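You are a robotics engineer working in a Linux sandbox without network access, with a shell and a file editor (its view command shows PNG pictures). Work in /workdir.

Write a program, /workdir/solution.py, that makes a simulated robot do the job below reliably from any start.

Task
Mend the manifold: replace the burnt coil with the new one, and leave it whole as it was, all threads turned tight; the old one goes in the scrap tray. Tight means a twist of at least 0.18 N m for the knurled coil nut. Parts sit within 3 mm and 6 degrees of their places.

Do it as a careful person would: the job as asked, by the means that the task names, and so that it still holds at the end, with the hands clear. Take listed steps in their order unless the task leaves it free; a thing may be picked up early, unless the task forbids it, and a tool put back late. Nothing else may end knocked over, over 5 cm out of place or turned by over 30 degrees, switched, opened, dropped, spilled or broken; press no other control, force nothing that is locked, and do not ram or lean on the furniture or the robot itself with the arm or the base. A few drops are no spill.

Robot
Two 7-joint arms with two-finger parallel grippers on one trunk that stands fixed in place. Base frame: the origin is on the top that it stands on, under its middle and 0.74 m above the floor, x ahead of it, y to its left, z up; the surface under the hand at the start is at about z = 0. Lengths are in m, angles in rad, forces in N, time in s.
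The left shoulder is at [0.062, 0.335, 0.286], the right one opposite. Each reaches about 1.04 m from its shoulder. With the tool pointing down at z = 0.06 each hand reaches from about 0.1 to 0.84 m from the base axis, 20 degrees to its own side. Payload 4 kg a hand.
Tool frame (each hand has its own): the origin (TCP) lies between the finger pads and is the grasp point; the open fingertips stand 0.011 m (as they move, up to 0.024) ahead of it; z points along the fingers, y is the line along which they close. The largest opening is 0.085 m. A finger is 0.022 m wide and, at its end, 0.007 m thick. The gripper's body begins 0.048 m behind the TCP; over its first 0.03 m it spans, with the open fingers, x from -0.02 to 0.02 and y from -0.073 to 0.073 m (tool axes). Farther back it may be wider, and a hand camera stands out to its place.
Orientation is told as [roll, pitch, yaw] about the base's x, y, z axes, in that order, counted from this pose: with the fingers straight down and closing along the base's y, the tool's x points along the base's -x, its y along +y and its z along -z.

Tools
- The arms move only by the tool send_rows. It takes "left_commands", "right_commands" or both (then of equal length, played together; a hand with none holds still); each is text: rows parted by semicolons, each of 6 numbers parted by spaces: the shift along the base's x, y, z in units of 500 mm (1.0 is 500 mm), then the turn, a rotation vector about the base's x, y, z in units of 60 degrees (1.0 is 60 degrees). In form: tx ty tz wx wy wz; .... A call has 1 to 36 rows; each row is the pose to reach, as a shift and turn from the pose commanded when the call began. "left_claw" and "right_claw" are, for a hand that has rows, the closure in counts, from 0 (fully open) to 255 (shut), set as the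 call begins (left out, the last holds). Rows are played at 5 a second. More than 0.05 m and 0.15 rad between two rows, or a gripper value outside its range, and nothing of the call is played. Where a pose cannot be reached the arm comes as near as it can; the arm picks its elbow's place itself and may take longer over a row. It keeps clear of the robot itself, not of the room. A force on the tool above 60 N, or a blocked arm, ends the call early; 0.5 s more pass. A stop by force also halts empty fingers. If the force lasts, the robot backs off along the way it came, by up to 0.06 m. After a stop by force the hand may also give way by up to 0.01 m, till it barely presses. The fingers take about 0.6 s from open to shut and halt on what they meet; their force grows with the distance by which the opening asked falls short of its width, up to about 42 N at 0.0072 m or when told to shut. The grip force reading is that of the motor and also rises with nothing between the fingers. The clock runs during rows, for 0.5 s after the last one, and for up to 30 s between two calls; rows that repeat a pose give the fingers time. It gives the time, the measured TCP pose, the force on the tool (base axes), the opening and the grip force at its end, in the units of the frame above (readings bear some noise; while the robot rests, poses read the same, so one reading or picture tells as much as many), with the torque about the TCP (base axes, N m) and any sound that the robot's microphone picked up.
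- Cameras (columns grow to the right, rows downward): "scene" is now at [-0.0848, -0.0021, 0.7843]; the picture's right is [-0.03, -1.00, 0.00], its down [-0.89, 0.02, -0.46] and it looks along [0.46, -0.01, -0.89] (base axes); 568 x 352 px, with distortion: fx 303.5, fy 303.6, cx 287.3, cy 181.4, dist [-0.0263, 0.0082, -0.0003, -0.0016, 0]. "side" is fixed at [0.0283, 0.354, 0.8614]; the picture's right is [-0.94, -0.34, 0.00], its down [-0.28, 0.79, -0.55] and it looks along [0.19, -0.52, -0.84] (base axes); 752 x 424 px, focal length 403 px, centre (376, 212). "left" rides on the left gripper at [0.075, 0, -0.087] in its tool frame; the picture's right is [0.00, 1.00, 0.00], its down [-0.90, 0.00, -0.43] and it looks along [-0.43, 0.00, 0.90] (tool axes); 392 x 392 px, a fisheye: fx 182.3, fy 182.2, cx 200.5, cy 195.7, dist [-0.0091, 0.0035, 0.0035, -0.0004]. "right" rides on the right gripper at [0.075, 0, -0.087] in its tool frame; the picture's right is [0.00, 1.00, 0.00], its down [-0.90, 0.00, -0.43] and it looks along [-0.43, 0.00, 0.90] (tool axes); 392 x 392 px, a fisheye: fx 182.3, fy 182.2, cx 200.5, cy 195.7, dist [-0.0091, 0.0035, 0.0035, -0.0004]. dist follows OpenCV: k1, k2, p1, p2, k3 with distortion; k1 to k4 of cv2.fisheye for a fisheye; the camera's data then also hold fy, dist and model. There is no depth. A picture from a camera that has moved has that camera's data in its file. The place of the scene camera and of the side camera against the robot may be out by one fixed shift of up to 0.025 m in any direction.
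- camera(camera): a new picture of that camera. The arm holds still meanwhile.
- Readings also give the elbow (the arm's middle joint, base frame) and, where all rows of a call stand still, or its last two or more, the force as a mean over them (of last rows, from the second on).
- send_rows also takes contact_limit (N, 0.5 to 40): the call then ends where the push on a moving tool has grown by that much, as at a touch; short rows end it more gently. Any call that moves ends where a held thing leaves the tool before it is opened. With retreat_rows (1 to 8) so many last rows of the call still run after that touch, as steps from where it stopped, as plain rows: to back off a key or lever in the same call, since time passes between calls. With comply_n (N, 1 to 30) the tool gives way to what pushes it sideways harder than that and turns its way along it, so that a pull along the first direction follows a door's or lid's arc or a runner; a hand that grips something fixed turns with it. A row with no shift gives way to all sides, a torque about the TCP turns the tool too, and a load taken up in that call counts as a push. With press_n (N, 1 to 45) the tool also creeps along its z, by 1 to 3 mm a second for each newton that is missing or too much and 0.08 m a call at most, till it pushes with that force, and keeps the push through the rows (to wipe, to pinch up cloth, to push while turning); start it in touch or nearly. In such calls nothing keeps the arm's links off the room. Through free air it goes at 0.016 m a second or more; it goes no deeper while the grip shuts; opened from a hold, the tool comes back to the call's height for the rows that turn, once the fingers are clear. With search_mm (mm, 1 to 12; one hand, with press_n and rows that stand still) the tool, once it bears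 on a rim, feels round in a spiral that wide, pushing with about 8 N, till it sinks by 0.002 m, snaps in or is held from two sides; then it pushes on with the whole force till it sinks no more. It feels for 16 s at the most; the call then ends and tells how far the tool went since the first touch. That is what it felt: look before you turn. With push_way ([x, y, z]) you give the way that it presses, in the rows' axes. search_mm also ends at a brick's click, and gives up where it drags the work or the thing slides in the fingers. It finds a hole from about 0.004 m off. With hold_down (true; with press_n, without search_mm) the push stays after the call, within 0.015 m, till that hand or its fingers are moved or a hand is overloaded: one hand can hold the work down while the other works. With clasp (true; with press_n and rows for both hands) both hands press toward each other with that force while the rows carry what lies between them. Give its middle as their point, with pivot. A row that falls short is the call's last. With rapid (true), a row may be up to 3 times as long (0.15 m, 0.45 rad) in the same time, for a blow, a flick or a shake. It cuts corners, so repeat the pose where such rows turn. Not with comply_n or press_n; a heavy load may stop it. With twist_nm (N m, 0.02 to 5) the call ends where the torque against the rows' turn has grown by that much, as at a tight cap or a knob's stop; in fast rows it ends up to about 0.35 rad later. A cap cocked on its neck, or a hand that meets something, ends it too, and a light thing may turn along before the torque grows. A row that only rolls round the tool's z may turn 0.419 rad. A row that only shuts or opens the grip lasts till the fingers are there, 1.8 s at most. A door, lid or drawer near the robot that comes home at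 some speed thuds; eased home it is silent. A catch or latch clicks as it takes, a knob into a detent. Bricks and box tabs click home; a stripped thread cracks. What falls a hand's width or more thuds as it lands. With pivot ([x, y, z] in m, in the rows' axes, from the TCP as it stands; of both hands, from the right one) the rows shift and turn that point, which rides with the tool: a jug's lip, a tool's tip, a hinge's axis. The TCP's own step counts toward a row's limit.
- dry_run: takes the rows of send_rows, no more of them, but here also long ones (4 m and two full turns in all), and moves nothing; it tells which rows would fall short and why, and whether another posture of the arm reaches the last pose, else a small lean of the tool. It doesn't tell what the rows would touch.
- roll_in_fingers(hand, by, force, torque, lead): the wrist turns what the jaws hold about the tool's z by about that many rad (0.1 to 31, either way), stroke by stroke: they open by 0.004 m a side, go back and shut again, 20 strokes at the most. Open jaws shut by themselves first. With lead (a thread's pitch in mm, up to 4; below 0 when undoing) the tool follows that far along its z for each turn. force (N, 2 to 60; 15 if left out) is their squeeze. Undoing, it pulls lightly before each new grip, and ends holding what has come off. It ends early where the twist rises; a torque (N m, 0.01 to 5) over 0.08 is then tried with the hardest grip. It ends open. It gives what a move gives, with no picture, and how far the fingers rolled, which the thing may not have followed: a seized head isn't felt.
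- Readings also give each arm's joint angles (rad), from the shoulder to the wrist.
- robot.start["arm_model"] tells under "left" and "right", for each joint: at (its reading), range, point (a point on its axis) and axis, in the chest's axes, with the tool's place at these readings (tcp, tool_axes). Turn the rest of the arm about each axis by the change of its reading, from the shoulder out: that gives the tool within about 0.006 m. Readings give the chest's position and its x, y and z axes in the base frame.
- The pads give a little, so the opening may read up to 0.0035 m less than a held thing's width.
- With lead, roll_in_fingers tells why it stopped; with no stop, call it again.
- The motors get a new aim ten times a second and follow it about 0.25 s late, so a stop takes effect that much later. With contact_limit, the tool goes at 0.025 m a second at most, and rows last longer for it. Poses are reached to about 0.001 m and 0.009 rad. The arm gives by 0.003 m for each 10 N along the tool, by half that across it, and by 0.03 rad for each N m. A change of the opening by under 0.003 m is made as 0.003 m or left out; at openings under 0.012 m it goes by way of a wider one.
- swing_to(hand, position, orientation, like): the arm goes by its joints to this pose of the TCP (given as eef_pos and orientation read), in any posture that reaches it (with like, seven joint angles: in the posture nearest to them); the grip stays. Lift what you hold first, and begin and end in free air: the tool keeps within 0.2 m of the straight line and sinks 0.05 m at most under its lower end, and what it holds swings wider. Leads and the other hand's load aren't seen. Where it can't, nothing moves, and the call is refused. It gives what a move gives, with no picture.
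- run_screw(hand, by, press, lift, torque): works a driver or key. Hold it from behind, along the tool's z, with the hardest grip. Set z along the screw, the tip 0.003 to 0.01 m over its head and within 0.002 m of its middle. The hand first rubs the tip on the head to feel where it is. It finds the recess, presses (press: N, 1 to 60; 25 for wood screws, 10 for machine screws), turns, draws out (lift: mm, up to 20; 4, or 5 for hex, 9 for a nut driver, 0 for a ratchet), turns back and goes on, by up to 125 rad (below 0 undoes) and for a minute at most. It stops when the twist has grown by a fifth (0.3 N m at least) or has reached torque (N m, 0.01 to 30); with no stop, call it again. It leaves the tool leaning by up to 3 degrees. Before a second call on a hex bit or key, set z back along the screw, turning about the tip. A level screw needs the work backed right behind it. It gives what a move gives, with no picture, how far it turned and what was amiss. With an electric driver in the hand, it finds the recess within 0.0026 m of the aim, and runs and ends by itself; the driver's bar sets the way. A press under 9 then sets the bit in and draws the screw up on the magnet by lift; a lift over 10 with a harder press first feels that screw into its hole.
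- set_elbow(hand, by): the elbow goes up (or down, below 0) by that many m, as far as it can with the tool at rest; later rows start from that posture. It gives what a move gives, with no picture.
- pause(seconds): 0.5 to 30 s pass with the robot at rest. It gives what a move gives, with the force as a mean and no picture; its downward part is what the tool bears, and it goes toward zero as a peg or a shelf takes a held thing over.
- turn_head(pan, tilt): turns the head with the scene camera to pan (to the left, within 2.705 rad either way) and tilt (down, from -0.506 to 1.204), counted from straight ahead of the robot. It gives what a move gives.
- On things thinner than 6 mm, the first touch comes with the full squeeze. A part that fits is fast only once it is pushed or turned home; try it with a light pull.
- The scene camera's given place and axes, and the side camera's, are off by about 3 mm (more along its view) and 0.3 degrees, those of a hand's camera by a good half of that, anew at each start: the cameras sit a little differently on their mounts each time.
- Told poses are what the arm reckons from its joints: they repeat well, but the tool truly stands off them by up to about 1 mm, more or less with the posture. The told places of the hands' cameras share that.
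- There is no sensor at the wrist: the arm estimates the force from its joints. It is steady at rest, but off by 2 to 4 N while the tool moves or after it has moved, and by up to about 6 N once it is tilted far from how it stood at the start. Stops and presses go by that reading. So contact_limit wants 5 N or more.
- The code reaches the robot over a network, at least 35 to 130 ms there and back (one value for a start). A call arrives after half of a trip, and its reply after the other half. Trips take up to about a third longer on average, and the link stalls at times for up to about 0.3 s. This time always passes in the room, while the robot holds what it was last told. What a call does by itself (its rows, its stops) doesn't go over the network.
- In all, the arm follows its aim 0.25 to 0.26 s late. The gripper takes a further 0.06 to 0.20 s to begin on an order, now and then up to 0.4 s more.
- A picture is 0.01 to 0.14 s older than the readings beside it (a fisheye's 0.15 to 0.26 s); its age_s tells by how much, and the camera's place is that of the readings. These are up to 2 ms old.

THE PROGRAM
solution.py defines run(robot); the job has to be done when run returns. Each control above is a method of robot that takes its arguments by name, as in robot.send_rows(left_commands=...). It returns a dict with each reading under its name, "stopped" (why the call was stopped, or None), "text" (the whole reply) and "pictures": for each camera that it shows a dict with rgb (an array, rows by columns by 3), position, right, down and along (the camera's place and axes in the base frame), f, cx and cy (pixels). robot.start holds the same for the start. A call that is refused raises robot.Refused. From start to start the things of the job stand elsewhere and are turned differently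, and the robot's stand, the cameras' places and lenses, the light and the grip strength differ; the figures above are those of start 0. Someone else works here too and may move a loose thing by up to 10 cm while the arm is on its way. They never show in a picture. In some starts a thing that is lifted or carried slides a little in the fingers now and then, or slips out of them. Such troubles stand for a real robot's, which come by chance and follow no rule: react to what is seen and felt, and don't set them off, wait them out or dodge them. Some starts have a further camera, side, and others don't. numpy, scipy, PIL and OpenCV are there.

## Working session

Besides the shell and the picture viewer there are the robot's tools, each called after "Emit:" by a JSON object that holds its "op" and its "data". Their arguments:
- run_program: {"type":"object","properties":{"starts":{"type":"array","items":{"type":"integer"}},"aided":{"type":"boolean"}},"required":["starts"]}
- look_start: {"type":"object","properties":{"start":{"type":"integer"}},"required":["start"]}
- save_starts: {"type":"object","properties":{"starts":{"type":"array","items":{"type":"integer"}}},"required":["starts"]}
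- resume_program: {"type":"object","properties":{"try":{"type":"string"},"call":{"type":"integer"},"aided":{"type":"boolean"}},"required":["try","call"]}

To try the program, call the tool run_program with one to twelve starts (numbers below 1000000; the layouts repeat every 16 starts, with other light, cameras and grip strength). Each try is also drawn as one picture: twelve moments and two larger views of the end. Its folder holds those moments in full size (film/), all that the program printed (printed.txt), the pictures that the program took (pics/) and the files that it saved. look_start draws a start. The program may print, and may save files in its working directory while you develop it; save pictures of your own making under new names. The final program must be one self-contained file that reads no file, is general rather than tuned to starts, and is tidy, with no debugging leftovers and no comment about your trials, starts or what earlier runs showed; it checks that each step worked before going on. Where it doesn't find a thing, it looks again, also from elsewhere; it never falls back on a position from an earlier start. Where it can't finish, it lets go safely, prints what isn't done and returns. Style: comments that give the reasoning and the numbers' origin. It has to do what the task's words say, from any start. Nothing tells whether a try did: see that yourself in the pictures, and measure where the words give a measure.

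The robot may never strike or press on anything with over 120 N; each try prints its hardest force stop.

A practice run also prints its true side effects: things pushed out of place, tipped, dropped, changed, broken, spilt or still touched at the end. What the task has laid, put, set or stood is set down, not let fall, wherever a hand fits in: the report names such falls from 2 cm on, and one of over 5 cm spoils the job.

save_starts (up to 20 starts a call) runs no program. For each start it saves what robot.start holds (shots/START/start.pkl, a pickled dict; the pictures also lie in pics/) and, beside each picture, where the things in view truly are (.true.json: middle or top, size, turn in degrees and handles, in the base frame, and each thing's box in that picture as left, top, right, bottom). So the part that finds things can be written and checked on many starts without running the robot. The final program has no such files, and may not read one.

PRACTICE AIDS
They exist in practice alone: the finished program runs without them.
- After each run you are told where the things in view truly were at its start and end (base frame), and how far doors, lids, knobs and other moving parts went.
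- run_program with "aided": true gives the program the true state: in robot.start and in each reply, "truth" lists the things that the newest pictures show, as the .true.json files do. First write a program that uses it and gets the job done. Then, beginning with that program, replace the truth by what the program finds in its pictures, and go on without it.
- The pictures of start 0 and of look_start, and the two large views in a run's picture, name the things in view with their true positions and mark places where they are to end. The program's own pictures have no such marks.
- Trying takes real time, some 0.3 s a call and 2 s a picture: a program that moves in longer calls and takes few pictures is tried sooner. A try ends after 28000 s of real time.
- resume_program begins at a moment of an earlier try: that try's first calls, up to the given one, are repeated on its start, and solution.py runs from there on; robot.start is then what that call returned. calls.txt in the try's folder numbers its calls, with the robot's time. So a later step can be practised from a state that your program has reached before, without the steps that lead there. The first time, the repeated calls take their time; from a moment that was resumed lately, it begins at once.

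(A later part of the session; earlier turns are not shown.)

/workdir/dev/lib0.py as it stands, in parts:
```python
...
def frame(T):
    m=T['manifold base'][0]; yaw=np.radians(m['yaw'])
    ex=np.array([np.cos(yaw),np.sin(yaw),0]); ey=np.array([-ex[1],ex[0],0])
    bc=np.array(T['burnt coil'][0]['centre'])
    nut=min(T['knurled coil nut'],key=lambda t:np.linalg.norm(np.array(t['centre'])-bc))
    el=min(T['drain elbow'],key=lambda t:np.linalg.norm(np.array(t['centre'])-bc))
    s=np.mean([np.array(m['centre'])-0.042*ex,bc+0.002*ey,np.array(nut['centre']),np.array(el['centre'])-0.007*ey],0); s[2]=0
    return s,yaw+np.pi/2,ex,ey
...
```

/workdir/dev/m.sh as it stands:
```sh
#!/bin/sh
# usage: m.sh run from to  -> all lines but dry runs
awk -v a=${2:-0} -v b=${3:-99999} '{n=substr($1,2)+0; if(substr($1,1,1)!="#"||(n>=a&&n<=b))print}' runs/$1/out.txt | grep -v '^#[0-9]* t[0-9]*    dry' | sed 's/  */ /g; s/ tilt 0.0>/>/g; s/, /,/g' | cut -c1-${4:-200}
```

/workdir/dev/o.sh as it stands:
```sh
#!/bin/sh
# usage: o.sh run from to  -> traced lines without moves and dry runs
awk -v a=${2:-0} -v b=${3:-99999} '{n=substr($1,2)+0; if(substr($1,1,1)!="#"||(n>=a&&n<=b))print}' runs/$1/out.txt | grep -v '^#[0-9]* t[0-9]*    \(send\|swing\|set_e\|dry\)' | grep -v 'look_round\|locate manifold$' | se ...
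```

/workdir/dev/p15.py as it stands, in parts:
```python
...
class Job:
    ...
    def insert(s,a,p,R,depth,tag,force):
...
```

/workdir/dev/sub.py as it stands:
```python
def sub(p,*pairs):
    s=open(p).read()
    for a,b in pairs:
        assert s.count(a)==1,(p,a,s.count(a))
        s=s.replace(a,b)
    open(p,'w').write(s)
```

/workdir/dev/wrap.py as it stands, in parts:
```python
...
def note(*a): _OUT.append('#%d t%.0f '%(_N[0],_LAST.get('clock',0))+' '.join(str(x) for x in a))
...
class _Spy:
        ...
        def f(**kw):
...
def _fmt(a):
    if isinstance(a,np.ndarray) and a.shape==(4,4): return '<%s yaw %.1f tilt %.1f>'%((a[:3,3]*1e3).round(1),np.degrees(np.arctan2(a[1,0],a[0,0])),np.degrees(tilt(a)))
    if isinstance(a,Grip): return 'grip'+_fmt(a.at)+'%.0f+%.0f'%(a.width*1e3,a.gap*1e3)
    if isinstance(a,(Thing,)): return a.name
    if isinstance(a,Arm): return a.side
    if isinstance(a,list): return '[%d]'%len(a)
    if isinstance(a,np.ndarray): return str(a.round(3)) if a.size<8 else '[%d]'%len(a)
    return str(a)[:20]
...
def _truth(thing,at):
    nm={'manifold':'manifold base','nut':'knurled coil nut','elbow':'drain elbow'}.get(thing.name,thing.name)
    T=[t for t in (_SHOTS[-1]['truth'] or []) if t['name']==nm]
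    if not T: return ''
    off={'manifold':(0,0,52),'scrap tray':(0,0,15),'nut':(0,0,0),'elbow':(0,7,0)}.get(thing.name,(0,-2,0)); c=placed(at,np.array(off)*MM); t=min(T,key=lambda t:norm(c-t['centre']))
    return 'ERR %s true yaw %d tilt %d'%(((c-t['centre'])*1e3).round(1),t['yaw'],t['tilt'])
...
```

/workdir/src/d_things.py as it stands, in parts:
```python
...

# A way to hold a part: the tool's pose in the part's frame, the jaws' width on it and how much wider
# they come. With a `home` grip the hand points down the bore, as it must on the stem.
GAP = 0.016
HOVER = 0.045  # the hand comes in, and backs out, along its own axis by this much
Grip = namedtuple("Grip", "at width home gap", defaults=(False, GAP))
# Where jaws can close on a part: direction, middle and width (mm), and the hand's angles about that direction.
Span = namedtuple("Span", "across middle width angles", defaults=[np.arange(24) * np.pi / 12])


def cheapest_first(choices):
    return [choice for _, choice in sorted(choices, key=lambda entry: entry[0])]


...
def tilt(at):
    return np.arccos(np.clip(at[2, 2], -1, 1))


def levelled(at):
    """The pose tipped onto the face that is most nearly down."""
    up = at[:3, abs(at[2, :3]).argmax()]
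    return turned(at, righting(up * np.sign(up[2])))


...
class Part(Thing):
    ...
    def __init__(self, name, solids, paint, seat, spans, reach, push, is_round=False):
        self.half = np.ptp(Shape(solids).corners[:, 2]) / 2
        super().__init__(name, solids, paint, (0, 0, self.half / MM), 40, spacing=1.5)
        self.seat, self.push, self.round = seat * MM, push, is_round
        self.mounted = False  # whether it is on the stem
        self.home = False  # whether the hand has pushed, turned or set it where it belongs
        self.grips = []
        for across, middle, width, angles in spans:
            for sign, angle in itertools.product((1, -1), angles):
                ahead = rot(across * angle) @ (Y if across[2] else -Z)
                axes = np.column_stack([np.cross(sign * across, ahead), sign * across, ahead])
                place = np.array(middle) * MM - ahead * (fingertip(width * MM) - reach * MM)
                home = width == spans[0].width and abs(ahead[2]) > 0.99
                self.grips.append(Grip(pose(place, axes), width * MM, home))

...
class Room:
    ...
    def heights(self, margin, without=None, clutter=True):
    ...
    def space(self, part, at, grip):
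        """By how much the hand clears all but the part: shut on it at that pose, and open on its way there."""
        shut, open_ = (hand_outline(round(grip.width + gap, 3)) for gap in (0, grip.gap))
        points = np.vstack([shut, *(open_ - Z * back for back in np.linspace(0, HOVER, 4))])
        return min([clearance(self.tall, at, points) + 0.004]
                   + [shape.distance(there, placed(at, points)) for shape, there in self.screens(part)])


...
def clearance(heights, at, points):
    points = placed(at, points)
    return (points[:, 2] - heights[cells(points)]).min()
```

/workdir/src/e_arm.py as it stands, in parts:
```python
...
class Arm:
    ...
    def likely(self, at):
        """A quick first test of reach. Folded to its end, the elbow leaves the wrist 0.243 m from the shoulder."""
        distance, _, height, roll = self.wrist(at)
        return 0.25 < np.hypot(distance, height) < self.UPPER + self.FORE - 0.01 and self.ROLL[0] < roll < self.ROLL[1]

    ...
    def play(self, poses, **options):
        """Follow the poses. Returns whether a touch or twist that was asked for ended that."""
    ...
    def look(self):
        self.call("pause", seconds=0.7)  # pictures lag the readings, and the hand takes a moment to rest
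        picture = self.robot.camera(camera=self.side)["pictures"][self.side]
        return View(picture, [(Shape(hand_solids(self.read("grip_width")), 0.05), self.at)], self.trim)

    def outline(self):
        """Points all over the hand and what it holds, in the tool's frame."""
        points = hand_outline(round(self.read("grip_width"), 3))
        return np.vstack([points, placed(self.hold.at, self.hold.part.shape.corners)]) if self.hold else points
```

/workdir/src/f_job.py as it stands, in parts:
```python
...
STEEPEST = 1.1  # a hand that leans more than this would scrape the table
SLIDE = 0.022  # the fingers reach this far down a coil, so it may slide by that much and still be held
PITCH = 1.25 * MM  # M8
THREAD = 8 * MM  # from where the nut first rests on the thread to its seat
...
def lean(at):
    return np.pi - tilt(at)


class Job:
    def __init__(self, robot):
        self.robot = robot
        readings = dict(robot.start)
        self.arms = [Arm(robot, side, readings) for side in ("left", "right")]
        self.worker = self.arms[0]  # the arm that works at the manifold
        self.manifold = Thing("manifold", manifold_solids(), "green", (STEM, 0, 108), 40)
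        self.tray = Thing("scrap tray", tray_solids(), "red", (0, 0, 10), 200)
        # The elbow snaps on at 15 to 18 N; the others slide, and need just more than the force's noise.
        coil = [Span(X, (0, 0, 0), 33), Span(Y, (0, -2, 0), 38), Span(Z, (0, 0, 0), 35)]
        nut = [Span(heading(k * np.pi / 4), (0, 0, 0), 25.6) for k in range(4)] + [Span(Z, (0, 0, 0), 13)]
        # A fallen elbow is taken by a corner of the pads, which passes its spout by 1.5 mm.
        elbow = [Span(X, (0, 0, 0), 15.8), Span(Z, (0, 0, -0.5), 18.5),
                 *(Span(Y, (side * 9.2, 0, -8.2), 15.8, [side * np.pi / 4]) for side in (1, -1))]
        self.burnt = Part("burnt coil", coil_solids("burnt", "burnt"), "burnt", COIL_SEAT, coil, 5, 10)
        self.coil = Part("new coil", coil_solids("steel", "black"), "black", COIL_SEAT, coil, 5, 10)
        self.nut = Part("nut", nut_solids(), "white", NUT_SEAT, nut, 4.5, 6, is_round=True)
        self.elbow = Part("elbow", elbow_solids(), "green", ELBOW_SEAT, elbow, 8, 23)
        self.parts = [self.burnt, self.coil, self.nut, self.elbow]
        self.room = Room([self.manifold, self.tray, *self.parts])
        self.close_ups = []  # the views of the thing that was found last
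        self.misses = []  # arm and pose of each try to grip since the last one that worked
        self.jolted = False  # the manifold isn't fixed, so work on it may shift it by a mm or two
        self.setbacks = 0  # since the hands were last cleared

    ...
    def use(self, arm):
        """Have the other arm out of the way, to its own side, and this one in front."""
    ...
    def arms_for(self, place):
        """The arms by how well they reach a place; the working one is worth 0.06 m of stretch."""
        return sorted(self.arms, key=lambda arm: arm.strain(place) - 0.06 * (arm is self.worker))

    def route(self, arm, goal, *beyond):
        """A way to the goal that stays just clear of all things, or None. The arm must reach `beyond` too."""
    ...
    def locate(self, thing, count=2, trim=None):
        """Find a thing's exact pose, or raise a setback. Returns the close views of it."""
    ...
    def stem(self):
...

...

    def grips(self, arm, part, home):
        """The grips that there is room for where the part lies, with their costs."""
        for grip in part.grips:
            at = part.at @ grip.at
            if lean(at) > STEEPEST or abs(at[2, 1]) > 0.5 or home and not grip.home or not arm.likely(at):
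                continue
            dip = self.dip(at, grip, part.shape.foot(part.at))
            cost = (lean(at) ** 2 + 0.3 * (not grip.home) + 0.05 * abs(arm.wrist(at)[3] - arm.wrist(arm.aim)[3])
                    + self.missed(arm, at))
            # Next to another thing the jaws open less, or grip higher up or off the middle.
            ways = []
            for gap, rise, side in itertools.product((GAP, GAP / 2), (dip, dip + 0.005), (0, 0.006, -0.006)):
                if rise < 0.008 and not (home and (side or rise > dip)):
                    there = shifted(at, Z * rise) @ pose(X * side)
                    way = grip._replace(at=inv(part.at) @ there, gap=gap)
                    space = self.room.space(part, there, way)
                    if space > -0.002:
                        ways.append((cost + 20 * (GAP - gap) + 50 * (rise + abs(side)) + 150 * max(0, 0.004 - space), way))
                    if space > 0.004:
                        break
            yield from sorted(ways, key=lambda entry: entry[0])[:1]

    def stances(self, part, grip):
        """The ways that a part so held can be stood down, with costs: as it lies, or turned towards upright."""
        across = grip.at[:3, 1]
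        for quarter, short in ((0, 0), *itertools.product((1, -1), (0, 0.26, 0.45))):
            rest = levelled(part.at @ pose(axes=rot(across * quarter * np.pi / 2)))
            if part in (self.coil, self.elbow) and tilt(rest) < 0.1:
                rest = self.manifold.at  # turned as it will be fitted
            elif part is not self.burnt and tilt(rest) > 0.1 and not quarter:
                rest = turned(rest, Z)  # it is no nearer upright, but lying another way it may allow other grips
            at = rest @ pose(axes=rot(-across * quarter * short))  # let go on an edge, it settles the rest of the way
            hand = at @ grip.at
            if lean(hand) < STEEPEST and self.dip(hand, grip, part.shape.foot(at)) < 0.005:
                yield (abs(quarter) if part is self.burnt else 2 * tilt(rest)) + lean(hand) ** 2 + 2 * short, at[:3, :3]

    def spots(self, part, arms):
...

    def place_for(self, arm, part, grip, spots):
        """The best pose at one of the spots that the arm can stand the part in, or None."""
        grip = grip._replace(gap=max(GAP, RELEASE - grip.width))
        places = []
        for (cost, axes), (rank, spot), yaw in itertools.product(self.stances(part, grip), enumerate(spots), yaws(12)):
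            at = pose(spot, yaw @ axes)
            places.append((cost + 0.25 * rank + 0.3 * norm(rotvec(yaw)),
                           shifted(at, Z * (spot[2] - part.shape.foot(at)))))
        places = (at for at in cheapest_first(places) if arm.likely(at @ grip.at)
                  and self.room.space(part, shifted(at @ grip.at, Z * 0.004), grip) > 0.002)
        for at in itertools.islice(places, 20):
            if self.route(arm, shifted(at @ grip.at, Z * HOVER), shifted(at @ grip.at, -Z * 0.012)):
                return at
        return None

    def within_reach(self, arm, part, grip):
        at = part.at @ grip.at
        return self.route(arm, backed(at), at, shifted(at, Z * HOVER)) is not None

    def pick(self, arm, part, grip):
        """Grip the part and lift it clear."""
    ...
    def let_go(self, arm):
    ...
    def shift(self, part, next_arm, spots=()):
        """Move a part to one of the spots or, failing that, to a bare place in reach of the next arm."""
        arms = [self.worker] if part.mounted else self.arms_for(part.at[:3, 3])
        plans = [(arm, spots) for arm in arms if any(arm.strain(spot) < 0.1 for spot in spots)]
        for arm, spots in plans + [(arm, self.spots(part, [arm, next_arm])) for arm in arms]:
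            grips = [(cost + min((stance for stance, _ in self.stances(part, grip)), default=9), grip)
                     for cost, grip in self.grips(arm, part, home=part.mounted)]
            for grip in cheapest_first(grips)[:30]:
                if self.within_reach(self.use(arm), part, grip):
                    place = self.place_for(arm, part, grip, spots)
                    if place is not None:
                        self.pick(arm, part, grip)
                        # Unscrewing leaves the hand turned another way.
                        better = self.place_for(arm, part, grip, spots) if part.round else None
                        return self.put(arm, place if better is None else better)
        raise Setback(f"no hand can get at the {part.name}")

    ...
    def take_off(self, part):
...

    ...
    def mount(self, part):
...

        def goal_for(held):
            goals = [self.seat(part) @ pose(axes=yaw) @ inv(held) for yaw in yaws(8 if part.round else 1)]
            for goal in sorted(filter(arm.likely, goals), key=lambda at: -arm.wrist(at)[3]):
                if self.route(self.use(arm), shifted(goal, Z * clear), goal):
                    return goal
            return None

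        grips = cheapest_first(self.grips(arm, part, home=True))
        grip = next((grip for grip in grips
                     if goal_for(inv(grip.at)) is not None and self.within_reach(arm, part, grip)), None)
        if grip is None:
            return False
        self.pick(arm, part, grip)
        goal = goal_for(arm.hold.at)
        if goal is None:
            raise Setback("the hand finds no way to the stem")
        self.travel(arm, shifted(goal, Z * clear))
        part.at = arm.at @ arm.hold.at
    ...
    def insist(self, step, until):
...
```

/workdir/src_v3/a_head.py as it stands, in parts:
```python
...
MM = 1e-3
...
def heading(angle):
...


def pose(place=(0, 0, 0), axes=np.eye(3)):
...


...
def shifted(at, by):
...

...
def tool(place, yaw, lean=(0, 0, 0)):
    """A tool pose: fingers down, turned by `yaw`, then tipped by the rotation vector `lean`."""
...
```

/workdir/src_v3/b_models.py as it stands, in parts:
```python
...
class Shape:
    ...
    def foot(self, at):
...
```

```bash
cd /workdir; for r in 028_start0 028_start11 028_start12 028_start6; do echo == $r; sh dev/o.sh $r 60 135 150 | grep "STATE\|PRINT\|pick \|put " | cut -c1-130 | head -9; done; grep -n "width\|w 0" runs/028_start0/out.txt | sed -n '1,1p'
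```

```text
== 028_start0
#61 t151 PRINT Setback: tipped
#61 t151 PRINT The elbow has slipped out of the fingers.
#76 t174 STATE <[292.5 29.9 8.1] yaw -161.1 tilt 87.7> spout z -0.19
#76 t174 PRINT Setback: no hand can get at the elbow
#84 t191 STATE <[292.4 29.8 8.1] yaw -161.4 tilt 87.7> spout z -0.19
#84 t191 PRINT Setback: no hand can get at the elbow
#92 t202 STATE <[292.3 29.5 8.1] yaw -161.5 tilt 87.7> spout z -0.19
#92 t202 PRINT Setback: no hand can get at the elbow
#100 t214 STATE <[292.3 29.7 8.1] yaw -160.9 tilt 87.7> spout z -0.19
== 028_start11
#61 t149 PRINT Setback: tipped
#61 t149 PRINT The elbow has slipped out of the fingers.
#76 t173 STATE <[244.6 160.4 8.6] yaw 29.2 tilt 86.6> spout z -0.25
#76 t173 PRINT Setback: no hand can get at the elbow
#84 t190 STATE <[244.5 160.1 8.6] yaw 28.8 tilt 86.6> spout z -0.25
#84 t190 PRINT Setback: no hand can get at the elbow
#92 t201 STATE <[244.7 160.2 8.6] yaw 29.2 tilt 86.6> spout z -0.25
#92 t201 PRINT Setback: no hand can get at the elbow
#100 t213 STATE <[244.5 160.5 8.6] yaw 29.1 tilt 86.6> spout z -0.25
== 028_start12
#75 t152 STATE <[ 251.9 -167.5 8.2] yaw 51.4 tilt 92.0> spout z -0.21
#75 t152 PRINT Setback: no hand can get at the elbow
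#83 t168 STATE <[ 252.3 -167.4 8.2] yaw 50.5 tilt 92.0> spout z -0.21
#83 t168 PRINT Setback: no hand can get at the elbow
#91 t180 STATE <[ 252.4 -167.7 8.2] yaw 50.8 tilt 92.0> spout z -0.21
#91 t180 PRINT Setback: no hand can get at the elbow
#99 t191 STATE <[ 252.5 -167.6 8.2] yaw 50.7 tilt 92.0> spout z -0.21
#99 t191 pick left elbow grip<[-23.5 5.5 2.7] yaw -173.7 tilt 90.0>30+16
#106 t204 put left <[ 276. -158. 12.4] yaw -85.8 tilt 29.8>
== 028_start6
#75 t154 STATE <[64.3 14.6 8.7] yaw -136.5 tilt 180.0> spout z 0.00
#78 t180 PRINT Setback: no hand can get at the elbow
#86 t208 PRINT The elbow isn't at [0.06 0.01].
#98 t233 PRINT The elbow isn't at [0.24 0.13].
#105 t252 PRINT The elbow isn't at [ 0.36 -0.08].
#117 t279 STATE <[64.1 14.7 8.7] yaw -8.6 tilt 180.0> spout z 0.00
#117 t279 pick left elbow grip<[ 8.1 7. -18.7] yaw 180.0 tilt 30.0>30+16
#121 t290 PRINT Setback: the elbow isn't where it was
#131 t307 PRINT The elbow isn't at [0.06 0.01].
2:#1 t2    send_ l 9  [0.5427, 0.0248, 0.4199] [0.0, 0.0, 0.0] F [0.0, 0.6, -0.4] Tz 0.12 w 0.0851 q3 -0.3 
```

```bash
cd /workdir; sh dev/m.sh 028_start12 99 112 | cut -c1-200 | grep -v dry | head -20;  sh dev/o.sh 028_start12 106 400 150 | grep "STATE\|PRINT\|pick \|put " | cut -c1-130 | head -24
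```

```text
#99 t191 recognise -> elbow shots<22 <[ 252.5 -167.6 8.3] yaw 50.7 tilt 92.0> s 334 0.73 ERR [ 1.1 -0.5 0.8] true yaw 59 tilt 90 cpu 0.2
#99 t191 STATE <[ 252.5 -167.6 8.2] yaw 50.7 tilt 92.0> spout z -0.21
#99 t191 TRY 0
#99 t191 shift elbow left
#99 t191 pick left elbow grip<[-23.5 5.5 2.7] yaw -173.7 tilt 90.0>30+16
#100 t194 send_ l 3 {'left_claw': 118} [0.2523,-0.1674,0.083] [0.0,0.0,1.05] F [1.2,0.3,-1.7] Tz -0.32 w 0.0459 q3 -0.1 
#101 t197 send_ l 14 [0.2385,-0.1823,0.074] [0.21,-0.03,-0.52] F [-0.4,0.4,1.4] Tz -0.18 w 0.0459 q3 -0.4 
#103 t198 confirm elbow [-1.8 0.3 0.7] s 161 0.68
#104 t201 send_ l 2 {'contact_limit': 10} [0.2434,-0.1746,0.0296] [0.21,-0.03,-0.51] F [1.3,1.3,1.4] Tz -0.15 w 0.0459 q3 -0.4 
#105 t202 send_ l 3 {'left_claw': 255} [0.2434,-0.1747,0.0299] [0.21,-0.03,-0.51] F [2.0,1.2,1.9] Tz -0.09 w 0.029 q3 -0.4 
#106 t204 send_ l 3 {'contact_limit': 34.5} [0.2444,-0.175,0.042] [0.21,-0.03,-0.51] F [-0.3,1.3,0.5] Tz -0.4 w 0.029 q3 -0.4 
#106 t204 put left <[ 276. -158. 12.4] yaw -85.8 tilt 29.8>
#107 t208 send_ l 22 [0.2753,-0.1446,0.0699] [-0.39,0.8,1.15] F [-0.9,-0.4,3.4] Tz 0.05 w 0.0 q3 -0.5 stopped in row 19 (left hand): the held thing left the tool; the commanded pose is now the
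#107 t208 PRINT Setback: the held thing left the tool
#107 t208 recover
#107 t208 PRINT The elbow has slipped out of the fingers.
#108 t209 send_ l 3 {'left_claw': 207} [0.2753,-0.1446,0.07] [-0.39,0.8,1.15] F [0.4,-0.8,2.6] Tz -0.36 w 0.0158 q3 -0.5 
#109 t210 send_ l 4 [0.2712,-0.1105,0.0985] [-0.39,0.8,1.15] F [-0.5,-1.4,3.0] Tz -0.28 w 0.0158 q3 -0.5 
#109 t210 locate elbow
#109 t210 look_round left [ 0.273 -0.16 0. ] 2
#106 t204 put left <[ 276. -158. 12.4] yaw -85.8 tilt 29.8>
#107 t208 PRINT Setback: the held thing left the tool
#107 t208 PRINT The elbow has slipped out of the fingers.
#122 t232 STATE <[ 333. -269.9 8.6] yaw 37.5 tilt 91.2> spout z -0.23
#122 t232 PRINT Setback: no hand can get at the elbow
#130 t249 STATE <[ 332.8 -269.9 8.6] yaw 38.0 tilt 91.2> spout z -0.23
#130 t249 PRINT Setback: no hand can get at the elbow
#138 t261 STATE <[ 332.7 -270.4 8.6] yaw 37.6 tilt 91.2> spout z -0.23
#138 t261 PRINT Setback: no hand can get at the elbow
#146 t272 STATE <[ 332.9 -270.1 8.6] yaw 37.9 tilt 91.2> spout z -0.23
#146 t272 pick left elbow grip<[-23.5 5.3 -3.2] yaw -146.5 tilt 90.0>30+16
#152 t286 PRINT Setback: the held thing left the tool
#161 t300 STATE <[ 330.6 -275.8 8.6] yaw 41.2 tilt 91.2> spout z -0.23
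#161 t300 PRINT Setback: no hand can get at the elbow
#169 t311 STATE <[ 330.9 -275.6 8.6] yaw 40.9 tilt 91.2> spout z -0.23
#169 t311 PRINT Setback: no hand can get at the elbow
#177 t322 STATE <[ 331. -275.7 8.6] yaw 41.0 tilt 91.2> spout z -0.23
#177 t322 PRINT Setback: no hand can get at the elbow
#185 t334 STATE <[ 331. -275.5 8.6] yaw 41.0 tilt 91.2> spout z -0.23
#185 t334 pick left elbow grip<[-23.5 5.3 2.8] yaw -153.0 tilt 90.0>30+16
#193 t352 put left <[ 336. -190. 12.4] yaw -55.8 tilt 29.8>
#194 t355 PRINT Setback: the held thing left the tool
#194 t355 PRINT The elbow has slipped out of the fingers.
#209 t382 STATE <[ 333.7 -356.5 8.3] yaw -70.2 tilt 87.3> spout z 0.10
```

```bash
cd /workdir; for r in $(ls runs | grep -v '^02[789]' | grep _start); do f=runs/$r/out.txt; [ -f $f ] || continue; n=$(grep -c "left the tool" $f); if [ $n -gt 0 ]; then echo -n "$r: "; grep "left the tool\| pick " $f | grep -v PRINT | sed 's/.* pick [a-z]* \([a-z]*\).*/\1/; s/.*left the tool.*/SLIP/' | tr '\n' ' '; echo; fi; done; ls runs | grep -v '^02[789]' | grep _start | cut -d_ -f1 | uniq -c | tr '\n' ' '
```

```text
018_start0: SLIP 
018_start11: SLIP 
018_start5: SLIP 
018_start8: SLIP 
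020_start11: SLIP 
020_start31: SLIP 
020_start8: SLIP 
023_start1: elbow nut burnt burnt SLIP new new SLIP new SLIP new nut elbow elbow 
023_start11: elbow nut burnt burnt SLIP new nut elbow 
026_start14: elbow nut burnt burnt new new new new new SLIP 
026_start3: elbow nut burnt burnt new new new new nut nut nut nut SLIP nut nut nut nut nut nut nut SLIP nut SLIP 
026_start9: elbow nut burnt SLIP burnt burnt new new new 
      1 002       1 003       1 004       1 005       1 006       1 007       1 008       1 009       1 010       1 011       1 013       1 014       1 015       4 016       1 017      12 018       8 019       8 020       3 021      12 022      10 023       2 024       4 025       8 026 
```

```bash
cd /workdir; cat dev/drop2.py; for r in $(ls runs | grep '^027_start'); do f=runs/$r/out.txt; echo -n "$r: "; grep "left the tool\| pick \|FORCED\|DROP" $f | grep -v PRINT | sed 's/.* pick [a-z]* \([a-z]*\).*/\1/; s/.*left the tool.*/SLIP/; s/.*DROP.*/drop/' | tr '\n' ' '; echo; done
```

```text
# forced slips and slides of the coils, to practise the recovery
_CAP=2000
_ST={}
def _rng():
    if 'rng' not in _ST: _ST.update(rng=np.random.default_rng(int(_SHOTS[0]['pic']['rgb'].sum())),left={'new coil':2,'burnt coil':1},count=None)
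    return _ST['rng']
def _pick(self,arm,part,grip,f=Job.pick):
    rng=_rng(); _ST['count']=None; _ST['slide']=0
    if 'coil' in part.name:
        if _ST['left'][part.name] and rng.random()<0.75: _ST['count']=int(rng.integers(3,45 if part.mounted else 25)); note('WILL DROP after',_ST['count'])
        elif rng.random()<0.4 and grip.home: _ST['slide']=rng.uniform(0.006,0.016); note('WILL SLIDE',_ST['slide'])
    return f(self,arm,part,grip)
Job.pick=_pick
def _grip(self,opening,f=Arm.grip):
    if opening==0 and _ST.get('slide'):
        s=_ST.pop('slide'); self.go(shifted(self.aim,Z*s))
    return f(self,opening)
Arm.grip=_grip
def _play(self,poses,f=Arm.play,**o):
    c=_ST.get('count')
    if self.hold and c is not None:
        if c>=len(poses): _ST['count']-=len(poses)
        else:
            _ST['count']=None; _ST['left'][self.hold.part.name]-=1
            if c and f(self,poses[:c],**o): return True
            note('DROP',self.hold.part.name,_fmt(self.at@self.hold.at))
            f(self,poses[c:c+3],**{self.side+'_claw':int((1-(self.hold.width+0.006)/0.085)*255)})
            self.grip(0); self.grip(0)
            raise Setback('forced drop')
    return f(self,poses,**o)
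Arm.play=_play
027_start33: elbow nut burnt drop new drop drop new drop new new nut SLIP nut elbow 
027_start34: elbow nut drop burnt drop burnt burnt drop new drop drop new SLIP drop new SLIP new new nut elbow 
027_start35: elbow nut SLIP burnt burnt drop new drop drop new drop new new nut elbow 
027_start37: elbow nut drop burnt drop burnt drop new drop drop new drop new new new nut elbow 
027_start38: elbow nut burnt drop new drop drop new drop new new nut elbow 
027_start39: elbow nut drop burnt drop burnt burnt drop new drop drop new drop new nut elbow 
027_start41: elbow nut drop burnt burnt new drop new drop drop new drop new new nut elbow elbow elbow 
027_start43: elbow nut drop burnt drop burnt new nut elbow 
027_start44: elbow nut SLIP drop burnt drop burnt burnt drop new drop new new nut nut nut nut nut elbow 
027_start46: elbow nut drop burnt drop burnt drop new drop new nut elbow 
```

```bash
cd /workdir; cat dev/sub.py; cat > /tmp/e1.py <<'EOF'
import sys; sys.path.insert(0,'dev')
from sub import sub
sub('src/d_things.py',
('''# A way to hold a part: the tool's pose in the part's frame, the jaws' width on it and how much wider
# they come. With a `home` grip the hand points down the bore, as it must on the stem.
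GAP = 0.016
HOVER = 0.045  # the hand comes in, and backs out, along its own axis by this much
Grip = namedtuple("Grip", "at width home gap", defaults=(False, GAP))
# Where jaws can close on a part: direction, middle and width (mm), and the hand's angles about that direction.
Span = namedtuple("Span", "across middle width angles", defaults=[np.arange(24) * np.pi / 12])
''','''GAP = 0.016  # the jaws come to a part this much wider than it is
HOVER = 0.045  # the hand comes in, and backs out, along its own axis by this much
# Where jaws can close on a part: their direction, middle and width, the hand's angles about that
# direction, and how far the pads may be off the middle. Lengths are in mm.
Span = namedtuple("Span", "across middle width angles play", defaults=(np.arange(24) * np.pi / 12, 5.5))
# One way to hold a part, with the tool's pose in the part's frame. With a `home` grip the hand points
# along the bore, as it must on the stem.
Grip = namedtuple("Grip", "at width home play gap", defaults=(False, 0.0, GAP))
'''),
('for across, middle, width, angles in spans:','for across, middle, width, angles, play in spans:'),
('Grip(pose(place, axes), width * MM, home))','Grip(pose(place, axes), width * MM, home, play * MM))'),
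)
sub('src/f_job.py',
('''        # A fallen elbow is taken by a corner of the pads, which passes its spout by 1.5 mm.
        elbow = [Span(X, (0, 0, 0), 15.8), Span(Z, (0, 0, -0.5), 18.5),
                 *(Span(Y, (side * 9.2, 0, -8.2), 15.8, [side * np.pi / 4]) for side in (1, -1))]
''','''        elbow = [Span(X, (0, 0, 0), 15.8), Span(Z, (0, 0, -0.5), 18.5)]
        for side in (1, -1):  # a fallen one is taken by an edge or corner of the pads, 1.5 mm from its spout
            elbow += [Span(Y, (0, 0, -10.8), 15.8, [side * np.pi / 2], 0),
                      Span(Y, (side * 9.2, 0, -8.2), 15.8, [side * np.pi / 4], 0)]
'''),
('''    def grips(self, arm, part, home):
        """The grips that there is room for where the part lies, with their costs."""
        for grip in part.grips:
            at = part.at @ grip.at
            if lean(at) > STEEPEST or abs(at[2, 1]) > 0.5 or home and not grip.home or not arm.likely(at):
                continue
            dip = self.dip(at, grip, part.shape.foot(part.at))
''','''    def grips(self, arm, part, lying, grips):
        """Those of the grips that there is room for with the part lying so, with their costs."""
        for grip in grips:
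            at = lying @ grip.at
            if lean(at) > STEEPEST or abs(at[2, 1]) > 0.5 or not arm.likely(at):
                continue
            dip = self.dip(at, grip, part.shape.foot(lying))
'''),
('''            for gap, rise, side in itertools.product((GAP, GAP / 2), (dip, dip + 0.005), (0, 0.006, -0.006)):
                if rise < 0.008 and not (home and (side or rise > dip)):
                    there = shifted(at, Z * rise) @ pose(X * side)
                    way = grip._replace(at=inv(part.at) @ there, gap=gap)
''','''            sides = dict.fromkeys((0, grip.play, -grip.play))
            for gap, rise, side in itertools.product((GAP, GAP / 2), sorted({dip, dip + grip.play}), sides):
                if rise < 0.008:
                    there = shifted(at, Z * rise) @ pose(X * side)
                    way = grip._replace(at=inv(lying) @ there, gap=gap)
'''),
('itertools.product((1, -1), (0, 0.26, 0.45))','itertools.product((1, -1), SHORTS)'),
('''            if lean(hand) < STEEPEST and self.dip(hand, grip, part.shape.foot(at)) < 0.005:
                yield (abs(quarter) if part is self.burnt else 2 * tilt(rest)) + lean(hand) ** 2 + 2 * short, at[:3, :3]
''','''            drop = self.dip(hand, grip, part.shape.foot(at))  # where a fingertip is down first
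            if lean(hand) < STEEPEST and drop < (0.014 if part is self.elbow else 0.005):
                wrong = abs(quarter) if part is self.burnt else 2 * tilt(rest)
                yield wrong + lean(hand) ** 2 + 2 * short + 40 * drop, at[:3, :3]
'''),
('''    def place_for(self, arm, part, grip, spots):
''','''    def can_right(self, arm, part, lying):
        """Whether a part that lies so can be gripped aslant, to be turned a quarter nearer upright."""
        def gain(grip):  # when the hand leans as far the other way, `up` is mirrored about its axis
            up, axis = lying[2, :3], grip.at[:3, 2]
            return 2 * (axis @ up) * axis[2] - 2 * up[2]

        grips = self.grips(arm, part, lying, [grip for grip in part.grips if gain(grip) > 0.8])
        return any(self.within_reach(arm, lying @ grip.at) for grip in cheapest_first(grips)[:2])

    def place_for(self, arm, part, grip, spots):
'''),
('''        places = (at for at in cheapest_first(places) if arm.likely(at @ grip.at)
                  and self.room.space(part, shifted(at @ grip.at, Z * 0.004), grip) > 0.002)
        for at in itertools.islice(places, 20):
            if self.route(arm, shifted(at @ grip.at, Z * HOVER), shifted(at @ grip.at, -Z * 0.012)):
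                return at
        return None

    def within_reach(self, arm, part, grip):
        at = part.at @ grip.at
        return''','''
        def fits(at):
            hand, rest = at @ grip.at, levelled(at)
            hand = shifted(hand, Z * (0.003 + self.dip(hand, grip, part.shape.foot(at))))
            return (arm.likely(hand) and self.room.space(part, hand, grip) > 0.002
                    and (part is self.burnt or tilt(rest) < 0.1 or self.can_right(arm, part, rest)))

        for at in itertools.islice(filter(fits, cheapest_first(places)), 20):
            if self.route(arm, shifted(at @ grip.at, Z * HOVER), shifted(at @ grip.at, -Z * 0.012)):
                return at
        return None

    def within_reach(self, arm, at):
        return'''),
('''self.grips(arm, part, home=part.mounted)]''','''self.grips(arm, part, part.at, part.home_grips if part.mounted else part.grips)]'''),
('self.within_reach(self.use(arm), part, grip)','self.within_reach(self.use(arm), part.at @ grip.at)'),
('cheapest_first(self.grips(arm, part, home=True))','cheapest_first(self.grips(arm, part, part.at, part.home_grips))'),
('self.within_reach(arm, part, grip)), None)','self.within_reach(arm, part.at @ grip.at)), None)'),
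('PITCH = 1.25','SHORTS = (0, 0.26, 0.45)\nPITCH = 1.25'),
)
sub('src/d_things.py',
('''home, play * MM))
''','''home, play * MM))
        self.home_grips = [grip._replace(play=0.0) for grip in self.grips if grip.home]
'''))
EOF
python3 /tmp/e1.py; cat > dev/elb.py <<'EOF'

# righting practice for the elbow
_CAP=900
def _run(self):
    global SHORTS
    rng=np.random.default_rng(int(_SHOTS[0]['pic']['rgb'].sum())) if self.insist(self.survey,9e9) else 0
    self.insist(lambda:self.take_off(self.elbow),9e9)
    part=self.elbow; arm=self.worker; home=part.at[:3,3]*[1,1,0]
    def cycle():
        global SHORTS
        self.locate(part); note('STATE',part.name,_fmt(part.at),'spout z %.2f'%part.at[2,1],_truth(part,part.at))
        SHORTS=[(0,),(0.26,)][rng.integers(2)]
        if tilt(part.at)<0.1:
            if self.arms_for(part.at[:3,3])[0] is not arm: return self.shift(part,arm)
            g=next(g for g in cheapest_first(self.grips(arm,part,part.at,part.home_grips)) if self.within_reach(self.use(arm),part.at@g.at)); self.pick(arm,part,g)
            for _ in range(50):
                goal=tool(home+Z*0.04,rng.uniform(0,6.3),heading(rng.uniform(0,6.3))*rng.uniform(0.7,0.9))
                if not arm.likely(goal): continue
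                goal=shifted(goal,Z*max(0,0.006-clearance(self.room.heights(0.012,part),goal,arm.outline())))
                path=self.route(arm,goal)
                if path and goal[2,3]<0.06: break
            arm.play(path); note('TIP'); self.let_go(arm); part.sure=False; return False
        self.shift(part,arm)
        return False
    for _ in range(3): self.insist(cycle,800)
Job.run=_run
def _lg(self,arm,f=Job.let_go):
    if arm.hold and lean(arm.at)>0.3: arm.look(); note('PRERELEASE',len(_SHOTS)-1,_fmt(arm.at@arm.hold.at),_truth(arm.hold.part,arm.at@arm.hold.at))
    return f(self,arm)
Job.let_go=_lg
EOF
./build.sh dev dev/elb.py
```

```text
def sub(p,*pairs):
    s=open(p).read()
    for a,b in pairs:
        assert s.count(a)==1,(p,a,s.count(a))
        s=s.replace(a,b)
    open(p,'w').write(s)
1671 solution.py
```

Emit:
{"op": "run_program", "data": {"starts": [6,7,11,12], "aided": true}}

```text
start 6: the program ran to its end; ended at 828 s after 667 calls; force stops 0; side effects: none; picture: runs/030_start6/film.png
truly, at the start (base frame, m): manifold base middle [0.265, -0.027, 0.052], turned -84.0 degrees; new coil middle [0.238, 0.147, 0.018], turned -97.0 degrees; blue coil middle [0.267, -0.069, 0.06], turned -84.0 degrees; knurled coil nut middle [0.26, 0.015, 0.084], turned -84.0 degrees; drain elbow middle [0.267, 0.016, 0.103], turned -84.0 degrees; knurled coil nut middle [0.269, -0.069, 0.084], turned -84.0 degrees; drain elbow middle [0.276, -0.068, 0.103], turned -84.0 degrees; burnt coil middle [0.258, 0.015, 0.06], turned -84.0 degrees; scrap top [0.209, -0.249, 0.004], turned -93.0 degrees; manifold leaflet middle [0.493, -0.006, 0.133], turned -94.0 degrees; scrap tray middle [0.209, -0.249, 0.015], turned -93.0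 degrees; panel dial middle [0.279, 0.42, 0.017], turned -90.0 degrees; spare coil board middle [0.096, 0.169, 0.004], turned -61.0 degrees
truly, at the end (base frame, m): manifold base middle [0.265, -0.027, 0.052], turned -84.0 degrees; new coil middle [0.238, 0.147, 0.018], turned -97.0 degrees; blue coil middle [0.267, -0.069, 0.06], turned -84.0 degrees; knurled coil nut middle [0.26, 0.015, 0.084], turned -84.0 degrees; drain elbow middle [0.153, -0.032, 0.006], turned 51.0 degrees; knurled coil nut middle [0.269, -0.069, 0.084], turned -84.0 degrees; drain elbow middle [0.276, -0.068, 0.103], turned -84.0 degrees; burnt coil middle [0.258, 0.015, 0.06], turned -84.0 degrees; scrap top [0.209, -0.249, 0.004], turned -93.0 degrees; spare coil board middle [0.096, 0.169, 0.004], turned -61.0 degrees; scrap tray middle [0.209, -0.249, 0.015], turned -93.0 degrees; manifold leaflet middle [0.493, -0.006, 0.133], turned -94.0 degrees
#68 The elbow isn't at [ 0.15 -0.03].
#165 Setback: the held thing left the tool
#165 The elbow has slipped out of the fingers.
#263 Setback: the fingers met something on their way round the elbow
#278 Setback: the fingers met something on their way round the elbow

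start 7: the program ran to its end; ended at 810 s after 533 calls; force stops 0; side effects: none; picture: runs/030_start7/film.png
truly, at the start (base frame, m): manifold base middle [0.228, -0.33, 0.052], turned -54.0 degrees; new coil middle [0.139, -0.153, 0.026], turned -142.0 degrees; blue coil middle [0.252, -0.365, 0.06], turned -54.0 degrees; knurled coil nut middle [0.203, -0.296, 0.084], turned -54.0 degrees; drain elbow middle [0.209, -0.292, 0.103], turned -54.0 degrees; knurled coil nut middle [0.253, -0.364, 0.084], turned -54.0 degrees; drain elbow middle [0.259, -0.36, 0.103], turned -54.0 degrees; burnt coil middle [0.202, -0.298, 0.06], turned -54.0 degrees; scrap top [0.165, -0.583, 0.004], turned -60.0 degrees; manifold leaflet middle [0.492, -0.263, 0.133], turned -106.0 degrees; scrap tray middle [0.165, -0.583, 0.015], turned -60.0 degrees; panel dial middle [0.279, 0.12, 0.017], turned -90.0 degrees; display bezel middle [0.319, 0.155, 0.013], turned -90.0 degrees
truly, at the end (base frame, m): manifold base middle [0.228, -0.33, 0.052], turned -54.0 degrees; new coil middle [0.139, -0.153, 0.026], turned -142.0 degrees; blue coil middle [0.251, -0.365, 0.06], turned -54.0 degrees; knurled coil nut middle [0.203, -0.296, 0.084], turned -54.0 degrees; drain elbow middle [0.348, -0.245, 0.01], turned 161.0 degrees; knurled coil nut middle [0.253, -0.364, 0.084], turned -54.0 degrees; drain elbow middle [0.259, -0.36, 0.103], turned -54.0 degrees; burnt coil middle [0.202, -0.298, 0.06], turned -54.0 degrees; scrap top [0.165, -0.583, 0.004], turned -60.0 degrees; spare coil board middle [0.15, -0.112, 0.004], turned -101.0 degrees; manifold leaflet middle [0.492, -0.263, 0.133], turned -106.0 degrees; panel dial middle [0.279, 0.12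, 0.017], turned -90.0 degrees; trim ring middle [0.231, 0.12, 0.018], turned -90.0 degrees; display bezel middle [0.319, 0.155, 0.013], turned -90.0 degrees; panel dial rack middle [0.271, 0.155, 0.009], turned -90.0 degrees; panel dial middle [0.279, 0.19, 0.017], turned -90.0 degrees
#88 The elbow isn't at [ 0.3  -0.21].
#147 Setback: the elbow isn't where it was
#199 The elbow isn't at [ 0.3  -0.21].
#256 Setback: the elbow isn't where it was
#346 The elbow isn't at [ 0.31 -0.21].

start 11: the program ran to its end; ended at 856 s after 729 calls; force stops 0; side effects: none; picture: runs/030_start11/film.png
truly, at the start (base frame, m): manifold base middle [0.187, 0.021, 0.052], turned -116.0 degrees; new coil middle [0.151, 0.242, 0.026], turned 99.0 degrees; blue coil middle [0.167, -0.016, 0.06], turned -116.0 degrees; knurled coil nut middle [0.205, 0.059, 0.084], turned -116.0 degrees; drain elbow middle [0.212, 0.056, 0.103], turned -116.0 degrees; knurled coil nut middle [0.169, -0.017, 0.084], turned -116.0 degrees; drain elbow middle [0.175, -0.02, 0.103], turned -116.0 degrees; burnt coil middle [0.204, 0.06, 0.06], turned -116.0 degrees; scrap top [0.134, -0.179, 0.004], turned -79.0 degrees; manifold leaflet middle [0.454, 0.113, 0.133], turned -106.0 degrees; spare coil board middle [0.21, 0.284, 0.004], turned -86.0 degrees; scrap tray middle [0.134, -0.179, 0.015], turned -79.0 degrees
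truly, at the end (base frame, m): manifold base middle [0.187, 0.021, 0.052], turned -116.0 degrees; new coil middle [0.151, 0.242, 0.026], turned 99.0 degrees; blue coil middle [0.167, -0.016, 0.06], turned -116.0 degrees; knurled coil nut middle [0.205, 0.059, 0.084], turned -116.0 degrees; drain elbow middle [0.279, 0.186, 0.015], turned 157.0 degrees; knurled coil nut middle [0.169, -0.017, 0.084], turned -116.0 degrees; drain elbow middle [0.175, -0.02, 0.103], turned -116.0 degrees; burnt coil middle [0.204, 0.06, 0.06], turned -116.0 degrees; scrap top [0.134, -0.179, 0.004], turned -79.0 degrees; manifold leaflet middle [0.454, 0.113, 0.133], turned -106.0 degrees; spare coil board middle [0.21, 0.284, 0.004], turned -86.0 degrees; scrap tray middle [0.134, -0.179, 0.015], turned -79.0 degrees; panel dial middle [0.279, 0.52, 0.017], turned -90.0 degrees; trim ring middle [0.231, 0.52, 0.018], turned -90.0 degrees; panel dial rack middle [0.271, 0.555, 0.009], turned -90.0 degrees; display bezel middle [0.319, 0.555, 0.013], turned -90.0 degrees
#70 The elbow isn't at [0.28 0.16].
#160 The elbow isn't at [0.29 0.15].
#231 The elbow isn't at [0.28 0.16].
#364 The elbow isn't at [0.29 0.15].
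#397 The elbow isn't at [0.23 0.16].

start 12: the program ran to its end; ended at 811 s after 597 calls; force stops 0; side effects: none; picture: runs/030_start12/film.png
truly, at the start (base frame, m): manifold base middle [0.244, -0.34, 0.052], turned -86.0 degrees; new coil middle [0.143, -0.079, 0.026], turned 140.0 degrees; blue coil middle [0.245, -0.382, 0.06], turned -86.0 degrees; knurled coil nut middle [0.241, -0.298, 0.084], turned -86.0 degrees; drain elbow middle [0.248, -0.298, 0.103], turned -86.0 degrees; knurled coil nut middle [0.247, -0.382, 0.084], turned -86.0 degrees; drain elbow middle [0.254, -0.382, 0.103], turned -86.0 degrees; burnt coil middle [0.239, -0.298, 0.06], turned -86.0 degrees; scrap top [0.142, -0.551, 0.004], turned -88.0 degrees; manifold leaflet middle [0.441, -0.484, 0.133], turned -90.0 degrees; display bezel middle [0.319, 0.155, 0.013], turned -90.0 degrees; panel dial middle [0.279, 0.12, 0.017], turned -90.0 degrees; fascia middle [0.391, 0.25, 0.02], turned -90.0 degrees
truly, at the end (base frame, m): manifold base middle [0.244, -0.34, 0.052], turned -86.0 degrees; new coil middle [0.143, -0.079, 0.026], turned 140.0 degrees; blue coil middle [0.245, -0.382, 0.06], turned -86.0 degrees; knurled coil nut middle [0.241, -0.298, 0.084], turned -86.0 degrees; drain elbow middle [0.329, -0.21, 0.006], turned -77.0 degrees; knurled coil nut middle [0.247, -0.382, 0.084], turned -86.0 degrees; drain elbow middle [0.254, -0.382, 0.103], turned -86.0 degrees; burnt coil middle [0.239, -0.298, 0.06], turned -86.0 degrees; scrap top [0.142, -0.551, 0.004], turned -88.0 degrees; spare coil board middle [0.11, -0.146, 0.004], turned -63.0 degrees; panel dial middle [0.279, 0.12, 0.017], turned -90.0 degrees; trim ring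 middle [0.231, 0.12, 0.018], turned -90.0 degrees; display bezel middle [0.319, 0.155, 0.013], turned -90.0 degrees; panel dial rack middle [0.271, 0.155, 0.009], turned -90.0 degrees; panel dial middle [0.279, 0.19, 0.017], turned -90.0 degrees; trim ring middle [0.231, 0.19, 0.018], turned -90.0 degrees
#91 The elbow isn't at [ 0.29 -0.16].
#128 The elbow isn't at [ 0.3  -0.13].
#324 The elbow isn't at [ 0.28 -0.17].
```

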